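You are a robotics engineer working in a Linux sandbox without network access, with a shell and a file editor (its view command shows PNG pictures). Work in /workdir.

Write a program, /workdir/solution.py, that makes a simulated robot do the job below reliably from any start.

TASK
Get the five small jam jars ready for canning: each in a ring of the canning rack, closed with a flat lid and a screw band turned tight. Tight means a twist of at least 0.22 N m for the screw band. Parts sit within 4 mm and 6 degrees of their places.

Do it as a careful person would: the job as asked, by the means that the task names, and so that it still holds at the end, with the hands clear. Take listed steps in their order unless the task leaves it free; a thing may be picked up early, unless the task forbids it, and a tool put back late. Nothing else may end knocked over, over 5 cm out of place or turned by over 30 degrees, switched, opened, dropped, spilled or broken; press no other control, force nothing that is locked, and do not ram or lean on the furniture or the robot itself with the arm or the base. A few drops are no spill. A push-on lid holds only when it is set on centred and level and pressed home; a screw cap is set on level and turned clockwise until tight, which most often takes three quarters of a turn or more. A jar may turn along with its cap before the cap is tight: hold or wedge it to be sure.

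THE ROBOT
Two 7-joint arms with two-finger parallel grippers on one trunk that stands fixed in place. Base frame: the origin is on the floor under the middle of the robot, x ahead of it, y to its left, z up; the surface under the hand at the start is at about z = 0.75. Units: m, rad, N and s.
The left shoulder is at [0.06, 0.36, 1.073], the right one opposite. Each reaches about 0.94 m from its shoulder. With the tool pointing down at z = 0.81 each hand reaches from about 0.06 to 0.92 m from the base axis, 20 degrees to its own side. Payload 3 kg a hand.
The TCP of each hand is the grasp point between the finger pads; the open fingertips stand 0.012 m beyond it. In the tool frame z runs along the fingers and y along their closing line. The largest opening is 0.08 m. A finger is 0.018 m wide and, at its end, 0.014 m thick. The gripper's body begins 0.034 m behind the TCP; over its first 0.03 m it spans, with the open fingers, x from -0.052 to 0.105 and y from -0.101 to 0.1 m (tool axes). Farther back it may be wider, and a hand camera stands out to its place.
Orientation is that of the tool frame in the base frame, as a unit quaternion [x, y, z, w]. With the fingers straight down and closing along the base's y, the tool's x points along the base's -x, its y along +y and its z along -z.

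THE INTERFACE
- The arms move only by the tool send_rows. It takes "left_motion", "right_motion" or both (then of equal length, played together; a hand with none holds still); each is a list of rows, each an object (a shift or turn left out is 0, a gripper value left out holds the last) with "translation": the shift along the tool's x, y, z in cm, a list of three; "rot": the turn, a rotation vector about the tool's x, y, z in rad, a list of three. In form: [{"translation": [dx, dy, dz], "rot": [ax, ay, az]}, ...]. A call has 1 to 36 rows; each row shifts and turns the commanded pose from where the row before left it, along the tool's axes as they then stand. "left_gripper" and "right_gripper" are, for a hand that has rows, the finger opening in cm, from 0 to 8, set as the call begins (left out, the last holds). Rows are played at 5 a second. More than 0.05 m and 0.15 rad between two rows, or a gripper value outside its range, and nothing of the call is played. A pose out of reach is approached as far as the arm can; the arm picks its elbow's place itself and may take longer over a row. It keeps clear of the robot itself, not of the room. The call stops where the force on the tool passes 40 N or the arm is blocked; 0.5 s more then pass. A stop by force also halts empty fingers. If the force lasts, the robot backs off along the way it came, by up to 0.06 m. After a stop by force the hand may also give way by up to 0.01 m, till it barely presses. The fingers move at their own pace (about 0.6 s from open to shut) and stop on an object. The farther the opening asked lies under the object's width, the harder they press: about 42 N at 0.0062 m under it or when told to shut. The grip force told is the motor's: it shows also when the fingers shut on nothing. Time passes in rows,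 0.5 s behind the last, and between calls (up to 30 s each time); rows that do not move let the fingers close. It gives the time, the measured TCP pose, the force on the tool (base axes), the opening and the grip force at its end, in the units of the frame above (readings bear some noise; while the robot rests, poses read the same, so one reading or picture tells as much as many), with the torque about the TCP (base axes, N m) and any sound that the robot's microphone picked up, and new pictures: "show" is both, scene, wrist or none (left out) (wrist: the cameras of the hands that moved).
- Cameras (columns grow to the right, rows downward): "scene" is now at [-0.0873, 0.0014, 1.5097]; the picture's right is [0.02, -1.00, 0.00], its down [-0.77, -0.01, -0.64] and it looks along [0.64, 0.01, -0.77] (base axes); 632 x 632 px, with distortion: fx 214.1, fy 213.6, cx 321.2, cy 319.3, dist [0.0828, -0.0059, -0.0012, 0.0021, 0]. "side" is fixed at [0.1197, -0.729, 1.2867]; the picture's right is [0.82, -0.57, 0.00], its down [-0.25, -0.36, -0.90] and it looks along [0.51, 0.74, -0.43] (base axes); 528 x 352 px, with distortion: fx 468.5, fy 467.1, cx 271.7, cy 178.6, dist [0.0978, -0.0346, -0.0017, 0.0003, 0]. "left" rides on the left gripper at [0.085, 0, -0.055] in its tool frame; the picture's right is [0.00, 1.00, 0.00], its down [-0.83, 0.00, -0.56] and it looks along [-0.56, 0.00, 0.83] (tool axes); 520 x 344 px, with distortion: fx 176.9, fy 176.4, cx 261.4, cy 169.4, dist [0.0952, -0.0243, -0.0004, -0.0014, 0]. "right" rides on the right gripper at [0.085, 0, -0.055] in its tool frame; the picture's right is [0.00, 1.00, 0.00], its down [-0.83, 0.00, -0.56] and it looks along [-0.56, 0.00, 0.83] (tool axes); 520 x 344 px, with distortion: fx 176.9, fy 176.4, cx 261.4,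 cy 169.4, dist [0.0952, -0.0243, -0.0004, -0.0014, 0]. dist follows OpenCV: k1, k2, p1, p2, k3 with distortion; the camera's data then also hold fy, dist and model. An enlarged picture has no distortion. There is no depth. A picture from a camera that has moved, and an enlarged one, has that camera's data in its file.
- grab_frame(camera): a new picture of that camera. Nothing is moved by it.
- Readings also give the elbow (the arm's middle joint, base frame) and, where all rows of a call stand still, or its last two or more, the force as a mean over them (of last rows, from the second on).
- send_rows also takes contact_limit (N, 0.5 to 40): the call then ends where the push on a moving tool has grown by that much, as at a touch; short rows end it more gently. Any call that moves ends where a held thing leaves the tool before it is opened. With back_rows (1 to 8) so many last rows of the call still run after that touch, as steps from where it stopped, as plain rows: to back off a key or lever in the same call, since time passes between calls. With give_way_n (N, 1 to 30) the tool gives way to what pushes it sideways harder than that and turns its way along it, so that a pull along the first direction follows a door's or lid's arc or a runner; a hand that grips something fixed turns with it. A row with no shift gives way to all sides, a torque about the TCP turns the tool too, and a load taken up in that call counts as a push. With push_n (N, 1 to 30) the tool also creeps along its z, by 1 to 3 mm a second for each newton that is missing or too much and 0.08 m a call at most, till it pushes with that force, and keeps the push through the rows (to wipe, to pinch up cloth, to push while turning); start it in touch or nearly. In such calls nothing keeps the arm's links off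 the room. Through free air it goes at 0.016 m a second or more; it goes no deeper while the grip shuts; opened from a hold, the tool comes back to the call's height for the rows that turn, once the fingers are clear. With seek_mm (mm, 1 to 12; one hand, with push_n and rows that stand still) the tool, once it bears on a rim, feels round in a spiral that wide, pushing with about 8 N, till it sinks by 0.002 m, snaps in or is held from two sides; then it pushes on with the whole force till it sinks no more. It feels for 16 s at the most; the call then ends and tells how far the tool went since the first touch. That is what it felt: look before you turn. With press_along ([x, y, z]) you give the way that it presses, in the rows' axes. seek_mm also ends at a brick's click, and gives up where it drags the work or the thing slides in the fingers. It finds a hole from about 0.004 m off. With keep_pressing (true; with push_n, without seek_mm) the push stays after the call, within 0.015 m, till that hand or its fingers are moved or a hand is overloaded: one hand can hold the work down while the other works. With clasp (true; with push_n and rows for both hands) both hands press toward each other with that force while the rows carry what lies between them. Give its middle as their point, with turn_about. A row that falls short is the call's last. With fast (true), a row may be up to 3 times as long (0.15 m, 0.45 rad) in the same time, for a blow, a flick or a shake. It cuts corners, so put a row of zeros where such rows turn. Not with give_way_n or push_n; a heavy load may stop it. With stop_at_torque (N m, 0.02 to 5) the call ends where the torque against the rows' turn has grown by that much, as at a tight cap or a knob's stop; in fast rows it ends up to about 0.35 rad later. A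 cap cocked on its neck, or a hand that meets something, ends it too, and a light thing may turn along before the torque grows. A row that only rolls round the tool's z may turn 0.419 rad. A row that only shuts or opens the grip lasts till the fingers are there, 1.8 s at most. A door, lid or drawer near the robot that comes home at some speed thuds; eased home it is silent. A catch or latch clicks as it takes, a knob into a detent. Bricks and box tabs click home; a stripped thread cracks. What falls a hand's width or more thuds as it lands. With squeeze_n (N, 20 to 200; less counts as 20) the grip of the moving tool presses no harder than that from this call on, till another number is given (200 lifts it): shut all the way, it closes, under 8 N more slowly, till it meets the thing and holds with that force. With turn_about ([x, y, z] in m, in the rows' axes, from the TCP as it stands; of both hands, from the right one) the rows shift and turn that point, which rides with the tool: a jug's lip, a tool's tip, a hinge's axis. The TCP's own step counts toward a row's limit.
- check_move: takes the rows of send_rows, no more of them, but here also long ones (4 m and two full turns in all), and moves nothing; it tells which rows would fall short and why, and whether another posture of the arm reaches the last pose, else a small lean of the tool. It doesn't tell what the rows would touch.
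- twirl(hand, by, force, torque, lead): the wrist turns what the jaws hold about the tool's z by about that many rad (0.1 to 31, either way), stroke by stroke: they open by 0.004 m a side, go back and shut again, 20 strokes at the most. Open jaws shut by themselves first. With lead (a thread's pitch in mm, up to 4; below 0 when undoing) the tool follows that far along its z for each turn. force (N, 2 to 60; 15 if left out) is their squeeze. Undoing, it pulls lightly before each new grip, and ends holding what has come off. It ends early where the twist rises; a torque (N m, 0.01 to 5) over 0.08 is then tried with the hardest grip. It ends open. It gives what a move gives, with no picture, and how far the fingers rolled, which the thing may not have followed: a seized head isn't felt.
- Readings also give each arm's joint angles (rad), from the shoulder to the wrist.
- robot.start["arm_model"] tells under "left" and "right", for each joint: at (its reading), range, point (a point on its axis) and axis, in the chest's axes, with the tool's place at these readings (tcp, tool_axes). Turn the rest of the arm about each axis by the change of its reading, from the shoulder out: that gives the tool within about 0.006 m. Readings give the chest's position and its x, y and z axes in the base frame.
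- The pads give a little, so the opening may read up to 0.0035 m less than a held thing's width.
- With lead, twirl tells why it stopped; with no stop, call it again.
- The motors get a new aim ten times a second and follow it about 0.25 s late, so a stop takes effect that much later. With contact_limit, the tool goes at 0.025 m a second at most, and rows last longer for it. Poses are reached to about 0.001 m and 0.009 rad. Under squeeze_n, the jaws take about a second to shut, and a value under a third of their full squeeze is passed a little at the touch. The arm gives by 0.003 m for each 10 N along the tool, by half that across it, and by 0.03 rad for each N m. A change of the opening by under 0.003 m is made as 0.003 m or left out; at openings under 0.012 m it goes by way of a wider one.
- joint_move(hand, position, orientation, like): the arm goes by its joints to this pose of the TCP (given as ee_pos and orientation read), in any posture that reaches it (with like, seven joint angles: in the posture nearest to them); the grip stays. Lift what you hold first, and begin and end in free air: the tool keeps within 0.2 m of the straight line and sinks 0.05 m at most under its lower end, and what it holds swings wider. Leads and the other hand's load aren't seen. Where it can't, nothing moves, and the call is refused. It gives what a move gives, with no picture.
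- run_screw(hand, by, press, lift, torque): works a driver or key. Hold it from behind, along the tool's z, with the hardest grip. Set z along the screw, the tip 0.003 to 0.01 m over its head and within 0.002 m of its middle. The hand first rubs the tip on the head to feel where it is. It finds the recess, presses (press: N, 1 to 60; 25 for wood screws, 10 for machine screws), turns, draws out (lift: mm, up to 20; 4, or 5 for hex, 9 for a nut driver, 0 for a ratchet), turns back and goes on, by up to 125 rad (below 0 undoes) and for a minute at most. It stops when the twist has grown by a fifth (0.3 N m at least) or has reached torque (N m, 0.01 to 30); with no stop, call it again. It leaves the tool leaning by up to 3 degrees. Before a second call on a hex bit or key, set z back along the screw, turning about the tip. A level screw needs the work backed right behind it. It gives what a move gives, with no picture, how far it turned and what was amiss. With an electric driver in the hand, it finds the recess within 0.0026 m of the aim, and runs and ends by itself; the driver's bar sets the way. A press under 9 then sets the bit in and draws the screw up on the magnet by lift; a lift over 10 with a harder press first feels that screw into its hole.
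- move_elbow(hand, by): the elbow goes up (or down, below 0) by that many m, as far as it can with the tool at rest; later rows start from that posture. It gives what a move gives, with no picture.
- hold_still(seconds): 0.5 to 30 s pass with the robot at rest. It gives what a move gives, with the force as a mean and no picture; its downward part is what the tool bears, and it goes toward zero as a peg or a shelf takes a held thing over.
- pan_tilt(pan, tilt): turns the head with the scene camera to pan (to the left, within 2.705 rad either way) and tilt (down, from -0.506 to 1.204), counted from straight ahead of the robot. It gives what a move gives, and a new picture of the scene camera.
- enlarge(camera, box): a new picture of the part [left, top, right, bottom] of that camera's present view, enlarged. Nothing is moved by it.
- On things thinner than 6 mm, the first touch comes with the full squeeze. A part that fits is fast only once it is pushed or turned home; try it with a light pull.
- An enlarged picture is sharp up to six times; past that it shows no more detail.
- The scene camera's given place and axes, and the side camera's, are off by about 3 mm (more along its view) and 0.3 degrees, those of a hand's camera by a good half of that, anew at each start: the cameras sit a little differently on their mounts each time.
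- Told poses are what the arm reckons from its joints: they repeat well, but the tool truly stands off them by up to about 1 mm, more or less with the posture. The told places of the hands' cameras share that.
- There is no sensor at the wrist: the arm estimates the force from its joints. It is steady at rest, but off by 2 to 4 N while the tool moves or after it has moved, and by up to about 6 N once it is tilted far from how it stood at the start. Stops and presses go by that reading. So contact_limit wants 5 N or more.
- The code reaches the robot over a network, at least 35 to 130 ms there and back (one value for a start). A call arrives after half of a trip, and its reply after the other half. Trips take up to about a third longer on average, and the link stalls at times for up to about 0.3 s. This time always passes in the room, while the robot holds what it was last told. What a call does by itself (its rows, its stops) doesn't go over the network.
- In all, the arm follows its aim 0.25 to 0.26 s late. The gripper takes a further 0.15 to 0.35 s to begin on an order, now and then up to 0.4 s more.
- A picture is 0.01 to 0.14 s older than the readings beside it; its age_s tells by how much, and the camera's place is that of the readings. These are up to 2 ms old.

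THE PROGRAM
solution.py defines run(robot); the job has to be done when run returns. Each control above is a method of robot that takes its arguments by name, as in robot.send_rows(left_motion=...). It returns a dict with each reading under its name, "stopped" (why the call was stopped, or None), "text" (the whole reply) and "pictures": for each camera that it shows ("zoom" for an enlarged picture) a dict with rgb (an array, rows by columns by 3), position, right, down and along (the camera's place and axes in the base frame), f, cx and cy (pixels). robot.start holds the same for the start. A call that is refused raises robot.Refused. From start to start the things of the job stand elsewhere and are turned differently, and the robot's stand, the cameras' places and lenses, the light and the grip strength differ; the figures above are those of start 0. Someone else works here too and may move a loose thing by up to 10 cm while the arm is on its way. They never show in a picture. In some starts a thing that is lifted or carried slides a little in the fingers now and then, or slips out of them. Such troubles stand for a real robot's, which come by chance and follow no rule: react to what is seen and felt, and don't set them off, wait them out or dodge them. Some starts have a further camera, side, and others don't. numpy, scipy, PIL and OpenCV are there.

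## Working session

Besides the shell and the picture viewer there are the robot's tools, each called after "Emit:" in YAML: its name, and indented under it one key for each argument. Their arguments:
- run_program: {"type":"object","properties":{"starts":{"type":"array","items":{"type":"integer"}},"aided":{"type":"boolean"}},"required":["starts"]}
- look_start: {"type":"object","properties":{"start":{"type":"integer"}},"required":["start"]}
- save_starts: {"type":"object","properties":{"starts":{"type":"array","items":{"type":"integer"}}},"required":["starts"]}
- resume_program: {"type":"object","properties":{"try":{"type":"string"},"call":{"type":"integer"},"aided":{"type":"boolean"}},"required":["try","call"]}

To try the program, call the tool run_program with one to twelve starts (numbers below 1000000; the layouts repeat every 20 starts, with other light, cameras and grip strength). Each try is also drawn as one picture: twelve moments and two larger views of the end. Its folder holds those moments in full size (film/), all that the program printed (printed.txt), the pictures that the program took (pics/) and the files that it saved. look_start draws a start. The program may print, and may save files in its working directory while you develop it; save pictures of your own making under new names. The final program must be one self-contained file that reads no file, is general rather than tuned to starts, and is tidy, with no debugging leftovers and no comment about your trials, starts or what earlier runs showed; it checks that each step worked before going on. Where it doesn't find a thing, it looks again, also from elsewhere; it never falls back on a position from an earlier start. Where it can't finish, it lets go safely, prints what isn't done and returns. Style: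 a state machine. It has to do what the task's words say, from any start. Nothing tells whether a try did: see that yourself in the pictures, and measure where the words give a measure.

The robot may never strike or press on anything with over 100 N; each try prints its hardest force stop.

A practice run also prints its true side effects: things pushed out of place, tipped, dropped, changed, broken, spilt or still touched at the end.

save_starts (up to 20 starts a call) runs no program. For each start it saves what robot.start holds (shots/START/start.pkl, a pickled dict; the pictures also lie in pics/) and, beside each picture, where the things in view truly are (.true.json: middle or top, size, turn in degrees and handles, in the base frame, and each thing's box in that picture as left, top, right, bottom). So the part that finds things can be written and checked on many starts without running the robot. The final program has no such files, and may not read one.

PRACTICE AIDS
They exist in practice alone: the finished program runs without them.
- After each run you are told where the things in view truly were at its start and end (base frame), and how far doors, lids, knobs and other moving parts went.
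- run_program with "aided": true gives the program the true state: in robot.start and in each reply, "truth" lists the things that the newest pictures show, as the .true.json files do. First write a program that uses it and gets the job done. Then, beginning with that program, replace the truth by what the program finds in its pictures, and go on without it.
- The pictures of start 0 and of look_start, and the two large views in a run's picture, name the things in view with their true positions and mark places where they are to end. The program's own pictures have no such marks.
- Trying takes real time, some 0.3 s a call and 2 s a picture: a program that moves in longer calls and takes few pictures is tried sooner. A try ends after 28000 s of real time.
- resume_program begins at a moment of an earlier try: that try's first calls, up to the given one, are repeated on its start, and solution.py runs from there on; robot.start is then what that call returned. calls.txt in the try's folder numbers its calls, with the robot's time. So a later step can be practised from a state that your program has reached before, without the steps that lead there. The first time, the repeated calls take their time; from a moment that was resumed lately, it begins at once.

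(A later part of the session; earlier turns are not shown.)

Emit:
run_program:
  starts: [20,21,22,24,26,28,30,31,32,36]
  aided: true

```text
start 20: the program ran to its end; ended at 52 s after 46 calls; force stops 0; side effects: none; picture: runs/008_start20/film.png
truly, at the start (base frame, m): canning rack middle [0.707, 0.088, 0.774], turned -92.0 degrees; small jam jar middle [0.788, 0.276, 0.799], turned 178.0 degrees; flat lid middle [0.547, 0.001, 0.781], turned -92.0 degrees; small jam jar middle [0.645, 0.357, 0.799], turned -65.0 degrees; flat lid middle [0.545, -0.074, 0.781], turned -92.0 degrees; small jam jar middle [0.765, 0.55, 0.777], turned 177.0 degrees; flat lid middle [0.542, -0.149, 0.781], turned -92.0 degrees; small jam jar middle [0.684, 0.266, 0.799], turned 35.0 degrees; flat lid middle [0.54, -0.224, 0.781], turned -92.0 degrees; small jam jar middle [0.542, 0.152, 0.799], turned -96.0 degrees; flat lid middle [0.537, -0.299, 0.781], turned -92.0 degrees; screw band middle [0.776, -0.105, 0.769], turned -92.0 degrees; screw band middle [0.752, -0.225, 0.769], turned -2.0 degrees; screw band middle [0.637, -0.352, 0.766], turned 73.0 degrees; screw band middle [0.619, -0.129, 0.769], turned -158.0 degrees; screw band middle [0.737, -0.341, 0.769], turned -113.0 degrees
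truly, at the end (base frame, m): canning rack middle [0.707, 0.088, 0.774], turned -92.0 degrees; small jam jar middle [0.788, 0.276, 0.799], turned 178.0 degrees; flat lid middle [0.547, 0.001, 0.781], turned -92.0 degrees; small jam jar middle [0.645, 0.357, 0.799], turned -65.0 degrees; flat lid middle [0.545, -0.074, 0.781], turned -92.0 degrees; small jam jar middle [0.765, 0.55, 0.777], turned 177.0 degrees; flat lid middle [0.542, -0.149, 0.781], turned -92.0 degrees; small jam jar middle [0.684, 0.266, 0.799], turned 35.0 degrees; flat lid middle [0.54, -0.224, 0.781], turned -92.0 degrees; small jam jar middle [0.542, 0.152, 0.799], turned -96.0 degrees; flat lid middle [0.537, -0.299, 0.781], turned -92.0 degrees; screw band middle [0.776, -0.105, 0.769], turned -92.0 degrees; screw band middle [0.752, -0.225, 0.769], turned -2.0 degrees; screw band middle [0.637, -0.352, 0.766], turned 73.0 degrees; screw band middle [0.619, -0.129, 0.769], turned -158.0 degrees; screw band middle [0.737, -0.341, 0.769], turned -113.0 degrees
grip 22.0 33.5
short right [0.65639542 0.04448674 0.94229   ] 0.005 0.6372060830596711 [0.501, 0.665, 0.117, 1.426, -0.075, 1.058, -0.079]
real 56 sim 51.5 24

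start 21: the program ran to its end; ended at 49 s after 44 calls; force stops 0; side effects: none; picture: runs/008_start21/film.png
truly, at the start (base frame, m): canning rack middle [0.705, 0.086, 0.774], turned -90.0 degrees; small jam jar middle [0.766, 0.266, 0.799], turned -115.0 degrees; flat lid middle [0.548, -0.005, 0.781], turned -90.0 degrees; small jam jar middle [0.572, 0.435, 0.799], turned -175.0 degrees; flat lid middle [0.547, -0.08, 0.781], turned -90.0 degrees; small jam jar middle [0.698, 0.468, 0.799], turned -93.0 degrees; flat lid middle [0.547, -0.155, 0.781], turned -90.0 degrees; small jam jar middle [0.661, 0.25, 0.799], turned 23.0 degrees; flat lid middle [0.546, -0.23, 0.781], turned -90.0 degrees; small jam jar middle [0.449, 0.304, 0.778], turned 87.0 degrees; flat lid middle [0.546, -0.305, 0.781], turned -90.0 degrees; screw band middle [0.779, -0.104, 0.769], turned -90.0 degrees; screw band middle [0.806, -0.305, 0.769], turned -3.0 degrees; screw band middle [0.609, -0.406, 0.757], turned -52.0 degrees; screw band middle [0.695, -0.142, 0.769], turned -84.0 degrees; screw band middle [0.71, -0.409, 0.757], turned -61.0 degrees
truly, at the end (base frame, m): canning rack middle [0.705, 0.086, 0.774], turned -90.0 degrees; small jam jar middle [0.766, 0.266, 0.799], turned -115.0 degrees; flat lid middle [0.548, -0.005, 0.781], turned -90.0 degrees; small jam jar middle [0.598, 0.368, 0.799], turned -178.0 degrees; flat lid middle [0.547, -0.08, 0.781], turned -90.0 degrees; small jam jar middle [0.698, 0.468, 0.799], turned -93.0 degrees; flat lid middle [0.547, -0.155, 0.781], turned -90.0 degrees; small jam jar middle [0.661, 0.25, 0.799], turned 23.0 degrees; flat lid middle [0.546, -0.23, 0.781], turned -90.0 degrees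; small jam jar middle [0.449, 0.304, 0.778], turned 87.0 degrees; flat lid middle [0.546, -0.305, 0.781], turned -90.0 degrees; screw band middle [0.779, -0.104, 0.769], turned -90.0 degrees; screw band middle [0.806, -0.305, 0.769], turned -3.0 degrees; screw band middle [0.609, -0.406, 0.757], turned -52.0 degrees; screw band middle [0.695, -0.142, 0.769], turned -84.0 degrees; screw band middle [0.71, -0.409, 0.757], turned -61.0 degrees
grip 16.5 17.2
real 53 sim 48.4 23

start 22: the program ran to its end; ended at 56 s after 48 calls; force stops 0; side effects: none; picture: runs/008_start22/film.png
truly, at the start (base frame, m): canning rack middle [0.705, 0.081, 0.774], turned -90.0 degrees; small jam jar middle [0.788, 0.245, 0.799], turned 81.0 degrees; flat lid middle [0.548, -0.011, 0.781], turned -90.0 degrees; small jam jar middle [0.616, 0.552, 0.777], turned -178.0 degrees; flat lid middle [0.548, -0.086, 0.781], turned -90.0 degrees; small jam jar middle [0.745, 0.56, 0.777], turned -7.0 degrees; flat lid middle [0.548, -0.161, 0.781], turned -90.0 degrees; small jam jar middle [0.606, 0.263, 0.799], turned 45.0 degrees; flat lid middle [0.548, -0.236, 0.781], turned -90.0 degrees; small jam jar middle [0.552, 0.356, 0.799], turned -51.0 degrees; flat lid middle [0.548, -0.311, 0.781], turned -90.0 degrees; screw band middle [0.776, -0.151, 0.769], turned 28.0 degrees; screw band middle [0.773, -0.293, 0.769], turned 76.0 degrees; screw band middle [0.747, -0.386, 0.757], turned -17.0 degrees; screw band middle [0.668, -0.083, 0.769], turned 162.0 degrees; screw band middle [0.636, -0.214, 0.769], turned -118.0 degrees
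truly, at the end (base frame, m): canning rack middle [0.705, 0.081, 0.774], turned -90.0 degrees; small jam jar middle [0.788, 0.245, 0.799], turned 81.0 degrees; flat lid middle [0.548, -0.011, 0.781], turned -90.0 degrees; small jam jar middle [0.616, 0.552, 0.777], turned -178.0 degrees; flat lid middle [0.548, -0.086, 0.781], turned -90.0 degrees; small jam jar middle [0.745, 0.56, 0.777], turned -7.0 degrees; flat lid middle [0.548, -0.161, 0.781], turned -90.0 degrees; small jam jar middle [0.606, 0.263, 0.799], turned 45.0 degrees; flat lid middle [0.548, -0.236, 0.781], turned -90.0 degrees; small jam jar middle [0.552, 0.356, 0.799], turned -51.0 degrees; flat lid middle [0.548, -0.311, 0.781], turned -90.0 degrees; screw band middle [0.776, -0.151, 0.769], turned 28.0 degrees; screw band middle [0.773, -0.293, 0.769], turned 76.0 degrees; screw band middle [0.747, -0.386, 0.757], turned -17.0 degrees; screw band middle [0.668, -0.083, 0.769], turned 162.0 degrees; screw band middle [0.636, -0.214, 0.769], turned -118.0 degrees
grip 29.7 31.6
short left [0.32 0.58 1.  ] 0.0045 0.2859310406233277 [-0.412, -0.581, -0.314, 2.815, -0.206, 0.897, -0.546]
real 60 sim 56.2 25

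start 24: the program ran to its end; ended at 54 s after 46 calls; force stops 0; side effects: none; picture: runs/008_start24/film.png
truly, at the start (base frame, m): canning rack middle [0.76, 0.039, 0.774], turned -91.0 degrees; small jam jar middle [0.835, 0.243, 0.799], turned -99.0 degrees; flat lid middle [0.602, -0.05, 0.781], turned -91.0 degrees; small jam jar middle [0.536, 0.178, 0.792], turned -125.0 degrees; flat lid middle [0.6, -0.125, 0.781], turned -91.0 degrees; small jam jar middle [0.847, 0.338, 0.799], turned 79.0 degrees; flat lid middle [0.599, -0.2, 0.781], turned -91.0 degrees; small jam jar middle [0.683, 0.204, 0.799], turned 104.0 degrees; flat lid middle [0.597, -0.275, 0.781], turned -91.0 degrees; small jam jar middle [0.666, 0.418, 0.799], turned -47.0 degrees; flat lid middle [0.596, -0.35, 0.781], turned -91.0 degrees; screw band middle [0.825, -0.164, 0.769], turned -177.0 degrees; screw band middle [0.856, -0.285, 0.769], turned 92.0 degrees; screw band middle [0.793, -0.376, 0.769], turned 37.0 degrees; screw band middle [0.71, -0.139, 0.769], turned 96.0 degrees; screw band middle [0.687, -0.259, 0.769], turned -179.0 degrees
truly, at the end (base frame, m): canning rack middle [0.76, 0.039, 0.774], turned -91.0 degrees; small jam jar middle [0.835, 0.243, 0.799], turned -99.0 degrees; flat lid middle [0.602, -0.05, 0.781], turned -91.0 degrees; small jam jar middle [0.536, 0.178, 0.792], turned -125.0 degrees; flat lid middle [0.6, -0.125, 0.781], turned -91.0 degrees; small jam jar middle [0.847, 0.338, 0.799], turned 79.0 degrees; flat lid middle [0.599, -0.2, 0.781], turned -91.0 degrees; small jam jar middle [0.683, 0.204, 0.799], turned 104.0 degrees; flat lid middle [0.597, -0.275, 0.781], turned -91.0 degrees; small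 jam jar middle [0.666, 0.418, 0.799], turned -47.0 degrees; flat lid middle [0.596, -0.35, 0.781], turned -91.0 degrees; screw band middle [0.825, -0.164, 0.769], turned -177.0 degrees; screw band middle [0.856, -0.285, 0.769], turned 92.0 degrees; screw band middle [0.793, -0.376, 0.769], turned 37.0 degrees; screw band middle [0.71, -0.139, 0.769], turned 96.0 degrees; screw band middle [0.687, -0.259, 0.769], turned -179.0 degrees
grip 18.4 18.1
short left [0.32 0.58 1.  ] 0.0057 0.2859310406233277 [-0.391, -0.562, -0.332, 2.801, -0.216, 0.89, -0.545]
real 57 sim 53.8 24

start 26: the program ran to its end; ended at 57 s after 46 calls; force stops 0; side effects: none; picture: runs/008_start26/film.png
truly, at the start (base frame, m): canning rack middle [0.708, -0.036, 0.774], turned -92.0 degrees; small jam jar middle [0.728, 0.134, 0.799], turned 14.0 degrees; flat lid middle [0.548, -0.121, 0.781], turned -92.0 degrees; small jam jar middle [0.706, 0.341, 0.799], turned -90.0 degrees; flat lid middle [0.545, -0.196, 0.781], turned -92.0 degrees; small jam jar middle [0.45, 0.145, 0.777], turned 94.0 degrees; flat lid middle [0.542, -0.271, 0.781], turned -92.0 degrees; small jam jar middle [0.627, 0.164, 0.799], turned -129.0 degrees; flat lid middle [0.539, -0.346, 0.781], turned -92.0 degrees; small jam jar middle [0.615, 0.34, 0.799], turned -137.0 degrees; flat lid middle [0.536, -0.421, 0.781], turned -92.0 degrees; screw band middle [0.776, -0.228, 0.769], turned -92.0 degrees; screw band middle [0.612, -0.326, 0.769], turned 180.0 degrees; screw band middle [0.66, -0.479, 0.765], turned -81.0 degrees; screw band middle [0.636, -0.243, 0.769], turned -21.0 degrees; screw band middle [0.772, -0.506, 0.757], turned -46.0 degrees
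truly, at the end (base frame, m): canning rack middle [0.708, -0.036, 0.774], turned -92.0 degrees; small jam jar middle [0.728, 0.134, 0.799], turned 14.0 degrees; flat lid middle [0.548, -0.121, 0.781], turned -92.0 degrees; small jam jar middle [0.706, 0.341, 0.799], turned -90.0 degrees; flat lid middle [0.545, -0.196, 0.781], turned -92.0 degrees; small jam jar middle [0.45, 0.145, 0.777], turned 94.0 degrees; flat lid middle [0.542, -0.271, 0.781], turned -92.0 degrees; small jam jar middle [0.627, 0.164, 0.799], turned -129.0 degrees; flat lid middle [0.539, -0.346, 0.781], turned -92.0 degrees; small jam jar middle [0.615, 0.34, 0.799], turned -137.0 degrees; flat lid middle [0.536, -0.421, 0.781], turned -92.0 degrees; screw band middle [0.776, -0.228, 0.769], turned -92.0 degrees; screw band middle [0.612, -0.326, 0.769], turned 180.0 degrees; screw band middle [0.66, -0.479, 0.765], turned -81.0 degrees; screw band middle [0.636, -0.243, 0.769], turned -21.0 degrees; screw band middle [0.772, -0.506, 0.757], turned -46.0 degrees
grip 23.0 18.7
real 62 sim 56.3 24

start 28: the program ran to its end; ended at 55 s after 44 calls; force stops 0; side effects: none; picture: runs/008_start28/film.png
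truly, at the start (base frame, m): canning rack middle [0.811, 0.088, 0.774], turned -92.0 degrees; small jam jar middle [0.824, 0.29, 0.799], turned 45.0 degrees; flat lid middle [0.652, 0.001, 0.781], turned -92.0 degrees; small jam jar middle [0.715, 0.5, 0.799], turned -71.0 degrees; flat lid middle [0.65, -0.074, 0.781], turned -92.0 degrees; small jam jar middle [0.9, 0.389, 0.799], turned 71.0 degrees; flat lid middle [0.648, -0.149, 0.781], turned -92.0 degrees; small jam jar middle [0.707, 0.28, 0.799], turned 16.0 degrees; flat lid middle [0.645, -0.224, 0.781], turned -92.0 degrees; small jam jar middle [0.681, 0.416, 0.799], turned 66.0 degrees; flat lid middle [0.643, -0.299, 0.781], turned -92.0 degrees; screw band middle [0.839, -0.127, 0.769], turned -90.0 degrees; screw band middle [0.8, -0.326, 0.769], turned 15.0 degrees; screw band middle [0.691, -0.401, 0.757], turned -56.0 degrees; screw band middle [0.732, -0.134, 0.769], turned -115.0 degrees; screw band middle [0.897, -0.221, 0.769], turned 63.0 degrees
truly, at the end (base frame, m): canning rack middle [0.811, 0.088, 0.774], turned -92.0 degrees; small jam jar middle [0.824, 0.29, 0.799], turned 45.0 degrees; flat lid middle [0.652, 0.001, 0.781], turned -92.0 degrees; small jam jar middle [0.715, 0.5, 0.799], turned -71.0 degrees; flat lid middle [0.65, -0.074, 0.781], turned -92.0 degrees; small jam jar middle [0.9, 0.389, 0.799], turned 71.0 degrees; flat lid middle [0.648, -0.149, 0.781], turned -92.0 degrees; small jam jar middle [0.707, 0.28, 0.799], turned 16.0 degrees; flat lid middle [0.645, -0.224, 0.781], turned -92.0 degrees; small jam jar middle [0.681, 0.416, 0.799], turned 66.0 degrees; flat lid middle [0.643, -0.299, 0.781], turned -92.0 degrees; screw band middle [0.839, -0.127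, 0.769], turned -90.0 degrees; screw band middle [0.8, -0.326, 0.769], turned 15.0 degrees; screw band middle [0.691, -0.401, 0.757], turned -56.0 degrees; screw band middle [0.732, -0.134, 0.769], turned -115.0 degrees; screw band middle [0.897, -0.221, 0.769], turned 63.0 degrees
grip 33.4 32.4
short right [0.73857712 0.05147821 0.93585437] 0.0041 0.6906162349721976 [0.506, 0.911, 0.066, 1.037, -0.058, 1.107, 0.12]
real 60 sim 54.9 23

start 30: the program ran to its end; ended at 56 s after 48 calls; force stops 0; side effects: none; picture: runs/008_start30/film.png
truly, at the start (base frame, m): canning rack middle [0.706, -0.016, 0.774], turned -177.0 degrees; small jam jar middle [0.757, 0.163, 0.799], turned -116.0 degrees; flat lid middle [0.535, -0.106, 0.781], turned -91.0 degrees; small jam jar middle [0.788, 0.27, 0.799], turned -47.0 degrees; flat lid middle [0.534, -0.181, 0.781], turned -91.0 degrees; small jam jar middle [0.758, 0.387, 0.799], turned 86.0 degrees; flat lid middle [0.533, -0.256, 0.781], turned -91.0 degrees; small jam jar middle [0.64, 0.19, 0.799], turned -49.0 degrees; flat lid middle [0.531, -0.331, 0.781], turned -91.0 degrees; small jam jar middle [0.443, -0.06, 0.778], turned -92.0 degrees; flat lid middle [0.53, -0.406, 0.781], turned -91.0 degrees; screw band middle [0.741, -0.197, 0.769], turned 142.0 degrees; screw band middle [0.773, -0.488, 0.757], turned 145.0 degrees; screw band middle [0.608, -0.346, 0.769], turned 166.0 degrees; screw band middle [0.617, -0.229, 0.769], turned 34.0 degrees; screw band middle [0.666, -0.445, 0.769], turned -36.0 degrees
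truly, at the end (base frame, m): canning rack middle [0.706, -0.016, 0.774], turned -177.0 degrees; small jam jar middle [0.757, 0.163, 0.799], turned -116.0 degrees; flat lid middle [0.535, -0.106, 0.781], turned -91.0 degrees; small jam jar middle [0.788, 0.27, 0.799], turned -47.0 degrees; flat lid middle [0.534, -0.181, 0.781], turned -91.0 degrees; small jam jar middle [0.758, 0.387, 0.799], turned 86.0 degrees; flat lid middle [0.533, -0.256, 0.781], turned -91.0 degrees; small jam jar middle [0.64, 0.19, 0.799], turned -49.0 degrees; flat lid middle [0.531, -0.331, 0.781], turned -91.0 degrees; small jam jar middle [0.443, -0.06, 0.778], turned -92.0 degrees; flat lid middle [0.53, -0.406, 0.781], turned -91.0 degrees; screw band middle [0.741, -0.197, 0.769], turned 142.0 degrees; screw band middle [0.773, -0.488, 0.757], turned 145.0 degrees; screw band middle [0.608, -0.346, 0.769], turned 166.0 degrees; screw band middle [0.617, -0.229, 0.769], turned 34.0 degrees; screw band middle [0.666, -0.445, 0.769], turned -36.0 degrees
grip 26.8 25.0
short left [0.32 0.58 1.  ] 0.0041 0.2859310406233277 [-0.234, -0.627, -0.504, 2.812, -0.347, 0.918, -0.443]
real 59 sim 56.3 25

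start 31: the program ran to its end; ended at 52 s after 42 calls; force stops 0; side effects: none; picture: runs/008_start31/film.png
truly, at the start (base frame, m): canning rack middle [0.755, 0.131, 0.774], turned -90.0 degrees; small jam jar middle [0.815, 0.311, 0.799], turned -115.0 degrees; flat lid middle [0.598, 0.039, 0.781], turned -90.0 degrees; small jam jar middle [0.832, 0.42, 0.799], turned -119.0 degrees; flat lid middle [0.598, -0.036, 0.781], turned -90.0 degrees; small jam jar middle [0.807, 0.612, 0.777], turned 172.0 degrees; flat lid middle [0.598, -0.111, 0.781], turned -90.0 degrees; small jam jar middle [0.723, 0.333, 0.799], turned 26.0 degrees; flat lid middle [0.598, -0.186, 0.781], turned -90.0 degrees; small jam jar middle [0.7, 0.432, 0.799], turned 47.0 degrees; flat lid middle [0.598, -0.261, 0.781], turned -90.0 degrees; screw band middle [0.794, -0.055, 0.769], turned -2.0 degrees; screw band middle [0.747, -0.342, 0.757], turned -115.0 degrees; screw band middle [0.664, -0.322, 0.764], turned 93.0 degrees; screw band middle [0.678, -0.071, 0.769], turned 30.0 degrees; screw band middle [0.691, -0.243, 0.769], turned -44.0 degrees
truly, at the end (base frame, m): canning rack middle [0.755, 0.131, 0.774], turned -90.0 degrees; small jam jar middle [0.815, 0.311, 0.799], turned -115.0 degrees; flat lid middle [0.598, 0.039, 0.781], turned -90.0 degrees; small jam jar middle [0.832, 0.42, 0.799], turned -119.0 degrees; flat lid middle [0.598, -0.036, 0.781], turned -90.0 degrees; small jam jar middle [0.807, 0.612, 0.777], turned 172.0 degrees; flat lid middle [0.598, -0.111, 0.781], turned -90.0 degrees; small jam jar middle [0.723, 0.333, 0.799], turned 26.0 degrees; flat lid middle [0.598, -0.186, 0.781], turned -90.0 degrees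; small jam jar middle [0.7, 0.432, 0.799], turned 47.0 degrees; flat lid middle [0.598, -0.261, 0.781], turned -90.0 degrees; screw band middle [0.794, -0.055, 0.769], turned -2.0 degrees; screw band middle [0.747, -0.342, 0.757], turned -115.0 degrees; screw band middle [0.664, -0.322, 0.764], turned 93.0 degrees; screw band middle [0.678, -0.071, 0.769], turned 30.0 degrees; screw band middle [0.691, -0.243, 0.769], turned -44.0 degrees
grip 29.7 29.7
real 55 sim 51.6 22

start 32: the program ran to its end; ended at 48 s after 44 calls; force stops 0; side effects: none; picture: runs/008_start32/film.png
truly, at the start (base frame, m): canning rack middle [0.761, -0.004, 0.774], turned -90.0 degrees; small jam jar middle [0.771, 0.173, 0.799], turned -1.0 degrees; flat lid middle [0.605, -0.097, 0.781], turned -90.0 degrees; small jam jar middle [0.677, 0.302, 0.799], turned 74.0 degrees; flat lid middle [0.605, -0.172, 0.781], turned -90.0 degrees; small jam jar middle [0.834, 0.275, 0.799], turned -52.0 degrees; flat lid middle [0.606, -0.247, 0.781], turned -90.0 degrees; small jam jar middle [0.662, 0.187, 0.799], turned -38.0 degrees; flat lid middle [0.606, -0.322, 0.781], turned -90.0 degrees; small jam jar middle [0.629, 0.387, 0.799], turned -16.0 degrees; flat lid middle [0.607, -0.397, 0.781], turned -90.0 degrees; screw band middle [0.79, -0.177, 0.769], turned 83.0 degrees; screw band middle [0.734, -0.375, 0.769], turned 0.0 degrees; screw band middle [0.736, -0.501, 0.757], turned -32.0 degrees; screw band middle [0.697, -0.223, 0.769], turned -176.0 degrees; screw band middle [0.848, -0.442, 0.767], turned -155.0 degrees
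truly, at the end (base frame, m): canning rack middle [0.761, -0.004, 0.774], turned -90.0 degrees; small jam jar middle [0.771, 0.173, 0.799], turned -1.0 degrees; flat lid middle [0.605, -0.097, 0.781], turned -90.0 degrees; small jam jar middle [0.677, 0.302, 0.799], turned 74.0 degrees; flat lid middle [0.605, -0.172, 0.781], turned -90.0 degrees; small jam jar middle [0.834, 0.275, 0.799], turned -52.0 degrees; flat lid middle [0.606, -0.247, 0.781], turned -90.0 degrees; small jam jar middle [0.662, 0.187, 0.799], turned -38.0 degrees; flat lid middle [0.606, -0.322, 0.781], turned -90.0 degrees; small jam jar middle [0.629, 0.387, 0.799], turned -16.0 degrees; flat lid middle [0.607, -0.397, 0.781], turned -90.0 degrees; screw band middle [0.79, -0.177, 0.769], turned 83.0 degrees; screw band middle [0.734, -0.375, 0.769], turned 0.0 degrees; screw band middle [0.736, -0.501, 0.757], turned -32.0 degrees; screw band middle [0.697, -0.223, 0.769], turned -176.0 degrees; screw band middle [0.848, -0.442, 0.767], turned -155.0 degrees
grip 23.7 26.0
short left [0.32 0.58 1.  ] 0.005 0.2859310406233277 [-0.347, -0.604, -0.377, 2.819, -0.265, 0.911, -0.494]
real 56 sim 48.2 23

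start 36: the program ran to its end; ended at 51 s after 44 calls; force stops 0; side effects: none; picture: runs/008_start36/film.png
truly, at the start (base frame, m): canning rack middle [0.717, 0.042, 0.774], turned -93.0 degrees; small jam jar middle [0.777, 0.207, 0.799], turned 168.0 degrees; flat lid middle [0.555, -0.041, 0.781], turned -93.0 degrees; small jam jar middle [0.781, 0.377, 0.799], turned -167.0 degrees; flat lid middle [0.551, -0.116, 0.781], turned -93.0 degrees; small jam jar middle [0.765, 0.476, 0.793], turned -149.0 degrees; flat lid middle [0.547, -0.191, 0.781], turned -93.0 degrees; small jam jar middle [0.663, 0.22, 0.799], turned -133.0 degrees; flat lid middle [0.543, -0.266, 0.781], turned -93.0 degrees; small jam jar middle [0.622, 0.441, 0.799], turned -44.0 degrees; flat lid middle [0.539, -0.341, 0.781], turned -93.0 degrees; screw band middle [0.767, -0.159, 0.769], turned -173.0 degrees; screw band middle [0.646, -0.422, 0.757], turned 136.0 degrees; screw band middle [0.777, -0.427, 0.757], turned 41.0 degrees; screw band middle [0.67, -0.18, 0.769], turned -93.0 degrees; screw band middle [0.661, -0.324, 0.769], turned 109.0 degrees
truly, at the end (base frame, m): canning rack middle [0.717, 0.042, 0.774], turned -93.0 degrees; small jam jar middle [0.777, 0.207, 0.799], turned 168.0 degrees; flat lid middle [0.555, -0.041, 0.781], turned -93.0 degrees; small jam jar middle [0.781, 0.377, 0.799], turned -167.0 degrees; flat lid middle [0.551, -0.116, 0.781], turned -93.0 degrees; small jam jar middle [0.765, 0.476, 0.793], turned -149.0 degrees; flat lid middle [0.547, -0.191, 0.781], turned -93.0 degrees; small jam jar middle [0.663, 0.22, 0.799], turned -133.0 degrees; flat lid middle [0.543, -0.266, 0.781], turned -93.0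 degrees; small jam jar middle [0.622, 0.441, 0.799], turned -44.0 degrees; flat lid middle [0.539, -0.341, 0.781], turned -93.0 degrees; screw band middle [0.767, -0.159, 0.769], turned -173.0 degrees; screw band middle [0.646, -0.422, 0.757], turned 136.0 degrees; screw band middle [0.777, -0.427, 0.757], turned 41.0 degrees; screw band middle [0.67, -0.18, 0.769], turned -93.0 degrees; screw band middle [0.661, -0.324, 0.769], turned 109.0 degrees
grip 32.3 31.4
real 56 sim 50.5 23
```

```bash
cd /workdir; ls runs/ runs/008*
```

```text
runs/:
002_start0
003_start5
004_start5
005_start5
006_start5
007_start5
008_start20
008_start21
008_start22
008_start24
008_start26
008_start28
008_start30
008_start31
008_start32
008_start36

runs/008_start20:
calls.txt
film
film.png
meta.json
pics
printed.txt
solution.py

runs/008_start21:
calls.txt
film
film.png
meta.json
pics
printed.txt
solution.py

runs/008_start22:
calls.txt
film
film.png
meta.json
pics
printed.txt
solution.py

runs/008_start24:
calls.txt
film
film.png
meta.json
pics
printed.txt
solution.py

runs/008_start26:
calls.txt
film
film.png
meta.json
pics
printed.txt
solution.py

runs/008_start28:
calls.txt
film
film.png
meta.json
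pics
printed.txt
solution.py

runs/008_start30:
calls.txt
film
film.png
meta.json
pics
printed.txt
solution.py

runs/008_start31:
calls.txt
film
film.png
meta.json
pics
printed.txt
solution.py

runs/008_start32:
calls.txt
film
film.png
meta.json
pics
printed.txt
solution.py

runs/008_start36:
calls.txt
film
film.png
meta.json
pics
printed.txt
solution.py
```

```bash
cd /workdir; cat > data.py <<'E'
import json,glob,cv2,numpy as np
from scipy.spatial.transform import Rotation as Rot
def load(d):
    M=json.load(open(d+'/meta.json')); fs=sorted(glob.glob(d+'/pics/*_zoom.png'))
    assert len(fs)==len(M['meta']),(d,len(fs),len(M['meta']))
    for m,f in zip(M['meta'],fs):
        c=json.load(open(f[:-3]+'json')); c={k:(np.array(v) if isinstance(v,list) else v) for k,v in c.items()}
        c['rgb']=cv2.imread(f)[...,::-1].copy(); m['pic']=c; m['file']=f; m['run']=d
    return M
def grid(ims,cols,out='v/a.png',scale=1):
    if scale!=1: ims=[cv2.resize(i,None,fx=scale,fy=scale,interpolation=cv2.INTER_AREA if scale<1 else cv2.INTER_CUBIC) for i in ims]
    h=max(i.shape[0] for i in ims); w=max(i.shape[1] for i in ims); rows=(len(ims)+cols-1)//cols
    M=np.zeros((rows*h,cols*w,3),np.uint8)
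    for k,i in enumerate(ims):
        if i.ndim==2: i=np.dstack([i]*3)
        M[(k//cols)*h:(k//cols)*h+i.shape[0],(k%cols)*w:(k%cols)*w+i.shape[1]]=i
    cv2.imwrite(out,M[...,::-1])
E
cat > t3.py <<'E'
from data import *
np.set_printoptions(precision=2,suppress=True,linewidth=150)
ims=[]
for s in (22,31,36):
    M=load(f'runs/008_start{s}')
    ims+=[m['pic']['rgb'] for m in M['meta'] if m['tag']=='survey'][1:3]+[cv2.resize(m['pic']['rgb'][80:520],(520,362),interpolation=cv2.INTER_AREA) for m in M['meta'] if m['tag']=='head'][:1]
grid(ims,3)
for h in('left',):
  for m in M['meta']:
    if m['cam']!=h: continue
    R=Rot.from_quat(m['read'][h+'_orientation']).as_matrix(); c=m['pic']
    print(m['tag'],R.T@(c['position']-m['read'][h+'_ee_pos'])*1000,R.T@c['right']*57.3,np.degrees(np.arctan2(-(R.T@c['along'])[0],(R.T@c['along'])[2])).round(2),c['f'],c['cx'],c['cy'],m['read'][h+'_joint angles'])
E
python3 t3.py
```

```text
pads [ 85.71  -0.9  -54.53] [-0.01 57.3  -0.02] 34.17 427.8 260.1 -3.1 [0.222, 0.04, 0.099, 1.939, -0.003, 1.164, 0.323]
survey [ 84.59  -1.2  -54.3 ] [-0.03 57.3  -0.1 ] 34.11 291.6 259.7 263.4 [0.209, 0.206, 0.093, 1.616, 0.035, 1.48, 0.293]
survey [ 85.48  -0.49 -54.66] [-0.04 57.3  -0.06] 34.22 291.6 259.7 263.4 [-0.019, 0.14, -0.079, 1.703, -0.01, 1.477, -0.096]
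pads [ 85.71  -1.   -54.46] [ 0.08 57.3  -0.09] 34.18 427.8 260.1 -3.1 [-0.335, -0.592, -0.389, 2.798, -0.274, 0.92, -0.499]
jar [ 85.32  -1.01 -54.02] [-0.11 57.3  -0.02] 34.23 560.6 262.2 174.4 [0.192, 0.597, 0.019, 1.587, -0.01, 0.96, 0.012]
jar [ 85.2   -0.59 -54.73] [ 0.   57.3  -0.15] 34.19 560.6 262.2 174.4 [0.024, 0.562, -0.058, 1.655, 0.047, 0.922, -0.035]
jar [ 85.58  -0.72 -54.72] [ 0.01 57.3  -0.07] 34.17 560.6 262.2 174.4 [-0.065, 0.55, -0.112, 1.688, 0.072, 0.908, -0.04]
jar [ 85.62  -1.01 -54.66] [ 0.08 57.3  -0.04] 34.21 476.0 261.6 174.3 [-0.106, 0.689, -0.073, 1.55, 0.056, 0.908, -0.223]
jar [ 85.17  -1.65 -55.04] [-0.15 57.3  -0.01] 34.16 560.6 262.2 174.4 [0.183, 0.279, 0.047, 2.103, -0.026, 0.757, 0.021]
jar [ 85.63  -0.33 -54.34] [-0.04 57.3  -0.07] 34.15 476.0 261.6 174.3 [0.229, 0.426, 0.003, 1.997, -0.003, 0.716, 0.321]
jar [ 85.75  -0.79 -54.55] [-0.01 57.3  -0.1 ] 34.13 560.6 262.2 174.4 [-0.024, 0.161, -0.119, 2.278, 0.037, 0.712, -0.03]
rack [ 85.16  -0.48 -54.59] [-0.08 57.3  -0.06] 34.23 329.7 260.7 173.8 [0.319, 0.482, 0.147, 1.744, -0.093, 0.92, 0.058]
```

View /workdir/v/a.png

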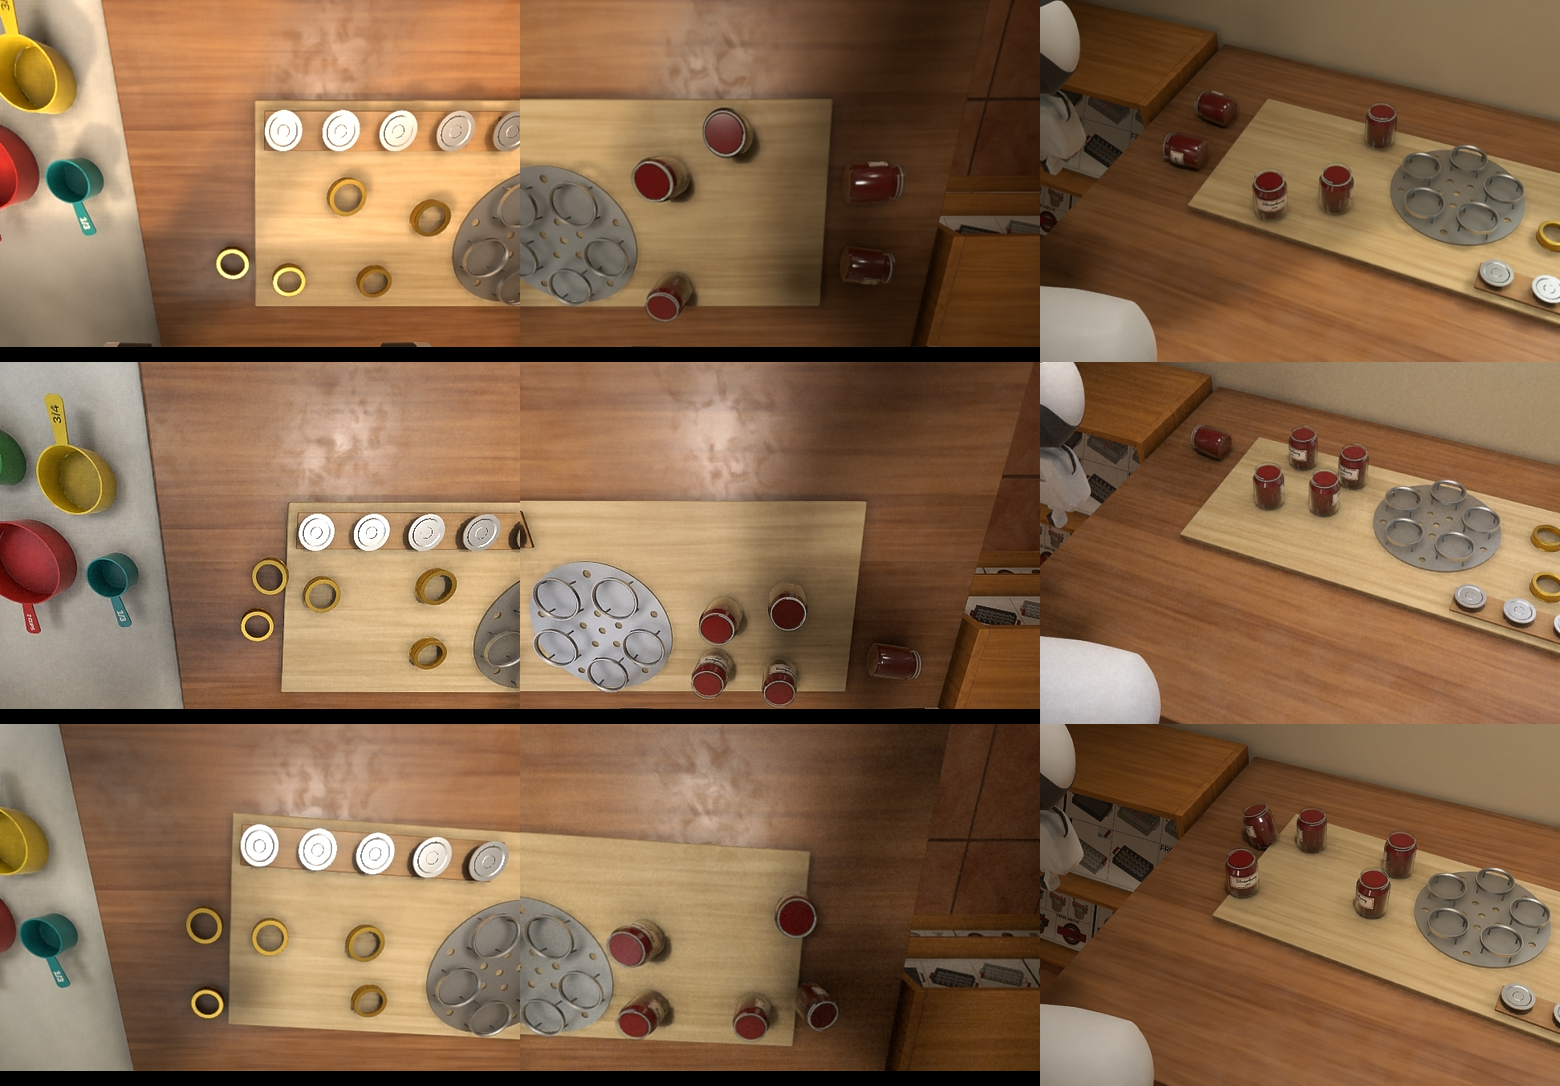

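```bash
cd /workdir; cat > t4.py <<'E'
from data import *
import sys
def feats(rgb):
    L=np.log(cv2.GaussianBlur(rgb.astype(np.float32),(0,0),1.0)+6)
    return L[...,0]-L[...,1],L[...,1]-L[...,2]
ims=[]
pick=[(22,'jar',2),(24,'jar',2),(21,'jar',0),(36,'jar',3),(26,'jar',2),(32,'band',-1),(21,'band',0),(22,'lid',0),(28,'rack',0),(30,'rack',1)]
for s,tag,i in pick:
    M=load(f'runs/008_start{s}')
    m=[m for m in M['meta'] if m['tag']==tag][i]; rgb=m['pic']['rgb']; a,b=feats(rgb)
    f={'jar':a-b,'band':b,'lid':a+b,'rack':a+b}[tag]
    ims+=[rgb,np.clip((f+0.2)*170,0,255).astype(np.uint8)]
grid(ims,4,scale=0.75)
E
python3 t4.py
```

```text
(no output)
```

View /workdir/v/a.png

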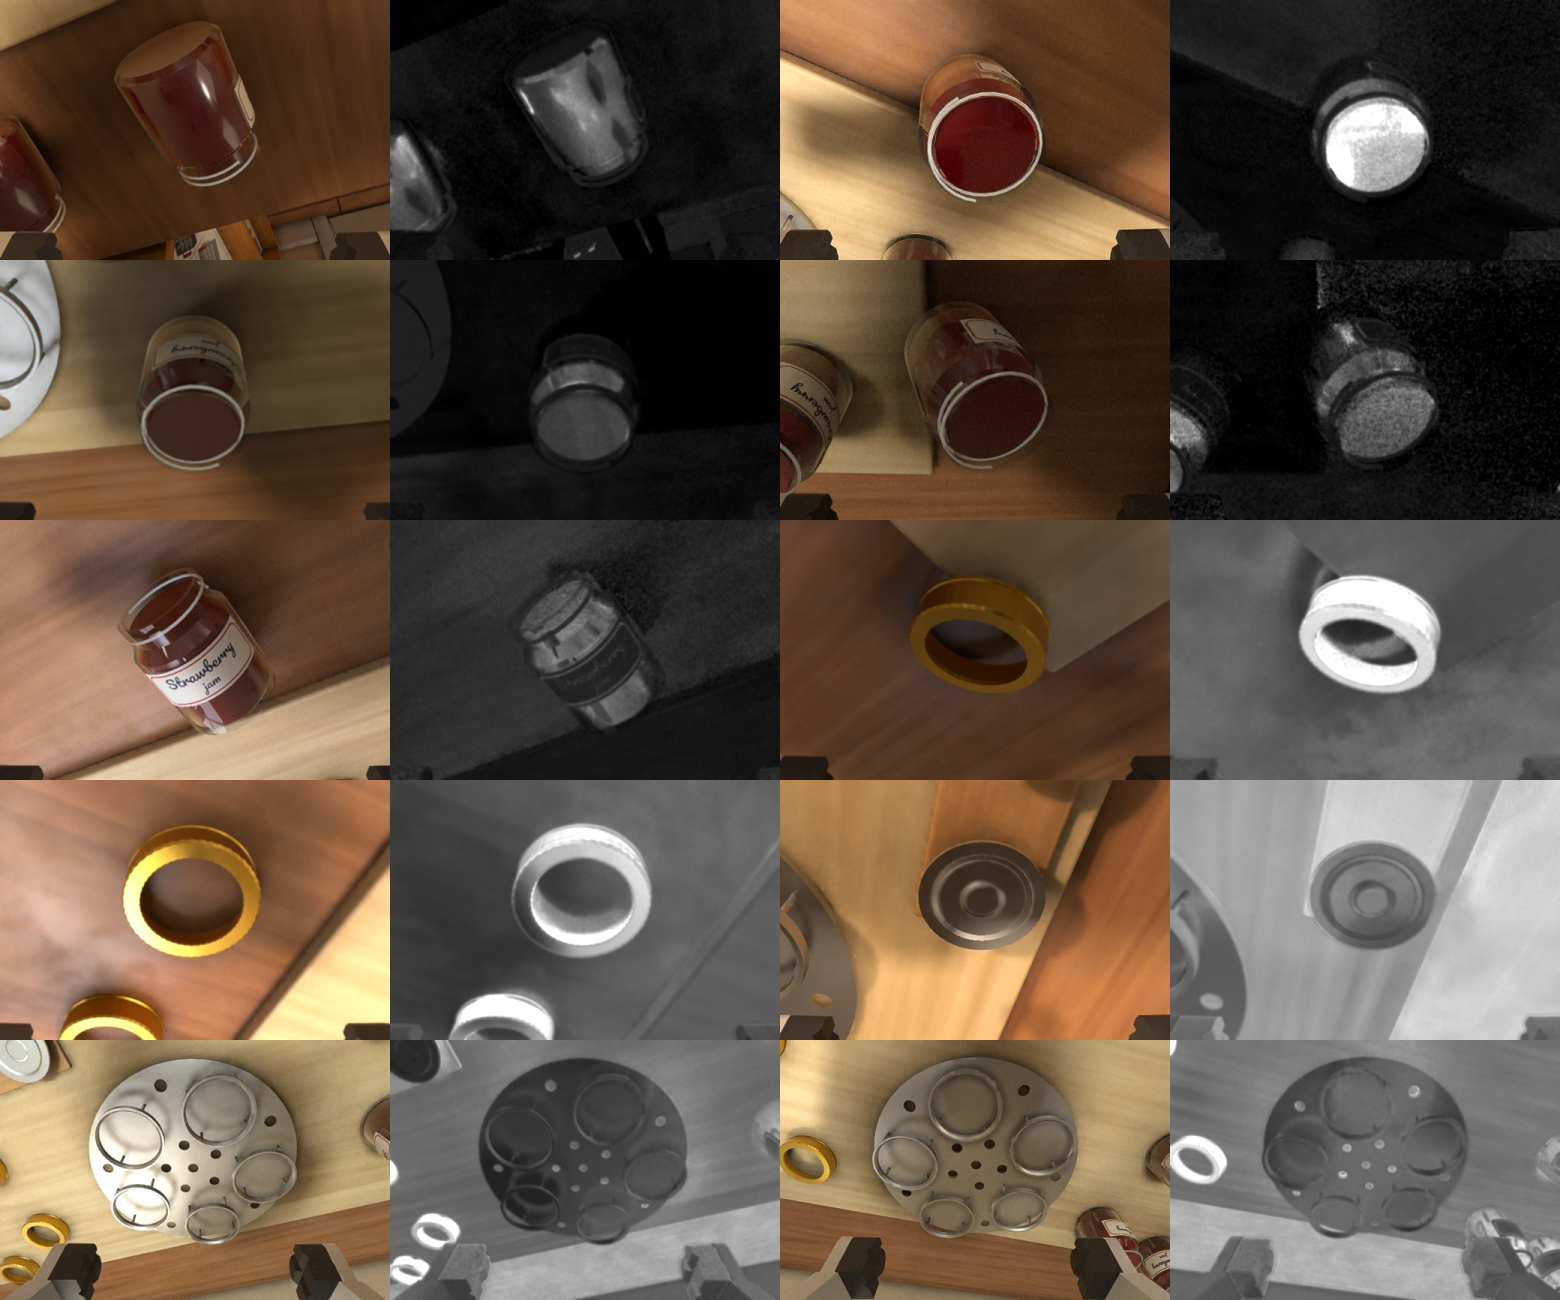

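```bash
cd /workdir; cat >> data.py <<'E'
def proj(c,P):
    D=np.asarray(P)-c['position']; z=D@c['along']
    return np.stack([c['cx']+c['f']*(D@c['right'])/z,c['cy']+c['f']*(D@c['down'])/z],-1)
def pic(f):
    c=json.load(open(f[:-3]+'json')); c={k:(np.array(v) if isinstance(v,list) else v) for k,v in c.items()}
    c['rgb']=cv2.imread(f)[...,::-1].copy(); return c
def rect(c,o,ex,ey,hx,hy,res,tick=0.01,gain=1):
    X,Y=np.meshgrid(np.arange(-hx,hx,res),np.arange(-hy,hy,res))
    uv=proj(c,np.array(o)+X[...,None]*np.array(ex)+Y[...,None]*np.array(ey)).astype(np.float32)
    im=cv2.remap(c['rgb'],uv[...,0],uv[...,1],cv2.INTER_CUBIC); im=np.clip(im*float(gain),0,255).astype(np.uint8)
    for x in np.arange(-0.2,0.2,tick):
        for y in np.arange(-0.2,0.2,tick):
            cv2.drawMarker(im,(int(round((x+hx)/res)),int(round((y+hy)/res))),(0,255,0) if abs(x)+abs(y)>1e-6 else (0,255,255),cv2.MARKER_CROSS,5)
    return im
E
cat > t5.py <<'E'
from data import *
ims=[]
c=pic('runs/002_start0/pics/008_zoom.png'); a=c['along']
ims.append(rect(c,[0.765,0.55,0.778],[0,1,0],[a[2],0,-a[0]],0.05,0.045,0.0002,gain=2))
c=pic('runs/002_start0/pics/020_zoom.png'); r=c['right']
ims.append(rect(c,[0.542,0.152,0.799],r,[0,0,-1],0.05,0.045,0.0002,gain=1.3))
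c=pic('runs/002_start0/pics/012_zoom.png')
ims.append(rect(c,[0.54,-0.224,0.783],[0,1,0],[1,0,0],0.05,0.045,0.0002,gain=1.3))
c=pic('runs/002_start0/pics/017_zoom.png')
ims.append(rect(c,[0.619,-0.129,0.777],[0,1,0],[1,0,0],0.05,0.045,0.0002,gain=1.3))
c=pic('runs/002_start0/pics/005_zoom.png')
ims.append(rect(c,[0.707,0.088,0.765],[0,1,0],[1,0,0],0.125,0.1125,0.0005,gain=1.3))
ims.append(rect(c,[0.707,0.088,0.787],[0,1,0],[1,0,0],0.125,0.1125,0.0005,gain=1.3))
grid(ims,3)
E
python3 t5.py
```

```text
(no output)
```

View /workdir/v/a.png

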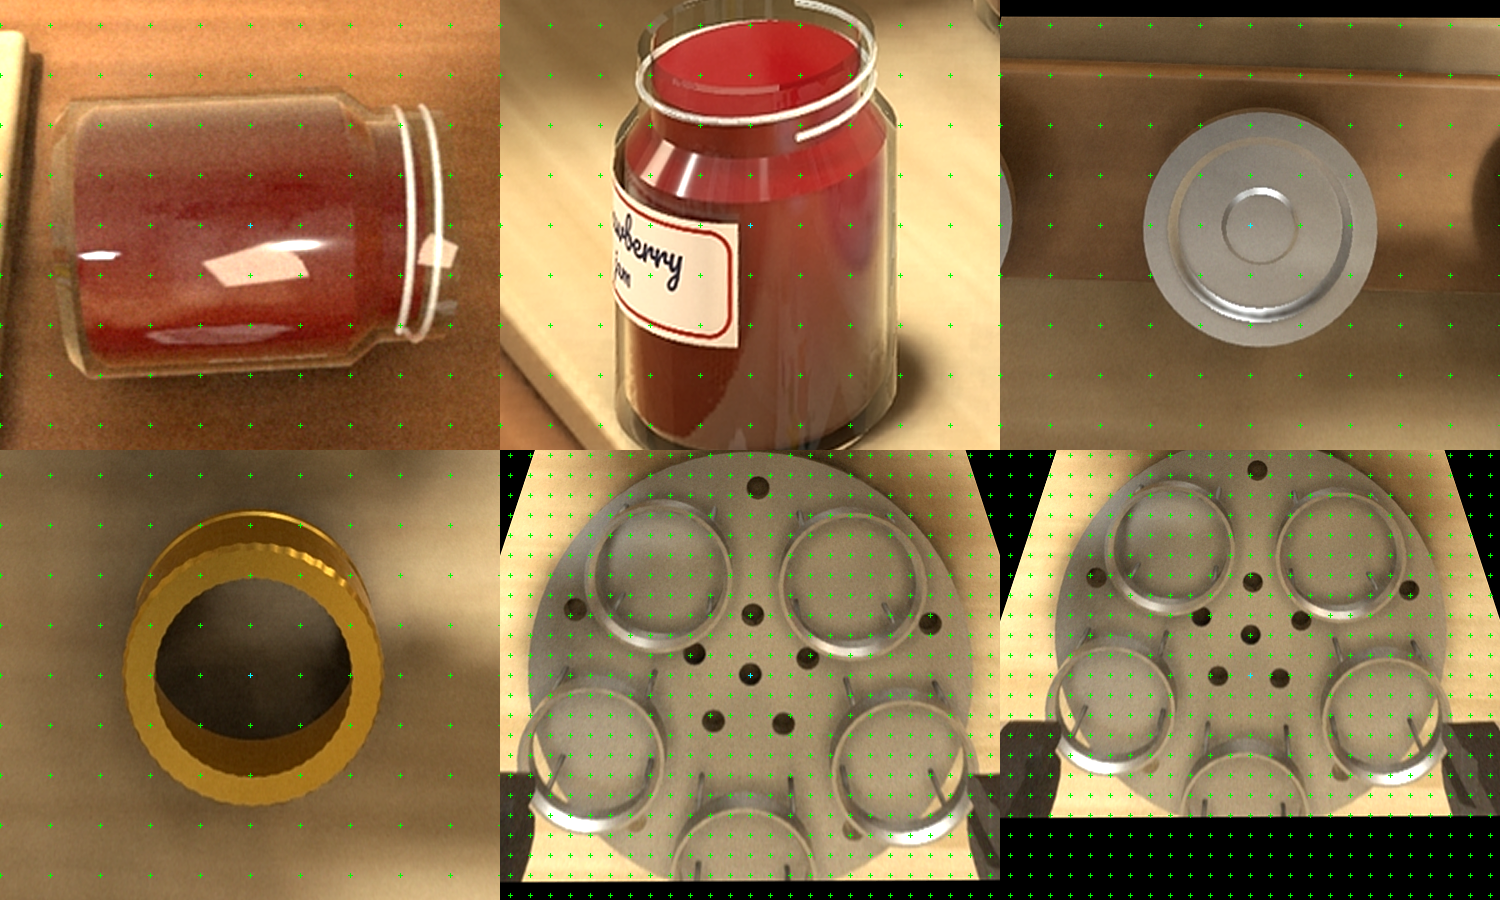

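```bash
cd /workdir; cat > t6.py <<'E'
from data import *
ims=[]
for s,i in ((22,2),(31,3),(21,2)):
    M=load(f'runs/008_start{s}'); m=[m for m in M['meta'] if m['tag']=='pads'][i]; c=m['pic']
    print(c['f'],c['cx'],c['cy'],m['read'][m['cam']+'_gripper_width'])
    im=(255*(c['rgb']/255.)**0.6).astype(np.uint8)
    big=cv2.resize(np.hstack([im[50:200,20:140],im[50:200,380:500]]),None,fx=4,fy=4,interpolation=cv2.INTER_CUBIC)
    if s==22:
      for x in range(0,120,10):
        for y in range(0,150,10): cv2.drawMarker(big,(x*4+2,y*4+2),(0,255,0),cv2.MARKER_CROSS,5)
      ims.append(big)
    else: ims.append(cv2.resize(im,None,fx=0.9,fy=0.9))
grid([ims[0],np.vstack(ims[1:])],2)
E
python3 t6.py
```

```text
427.8 260.1 -3.1 0.08
427.8 260.1 -3.1 0.0799
427.8 260.1 -3.1 0.08
```

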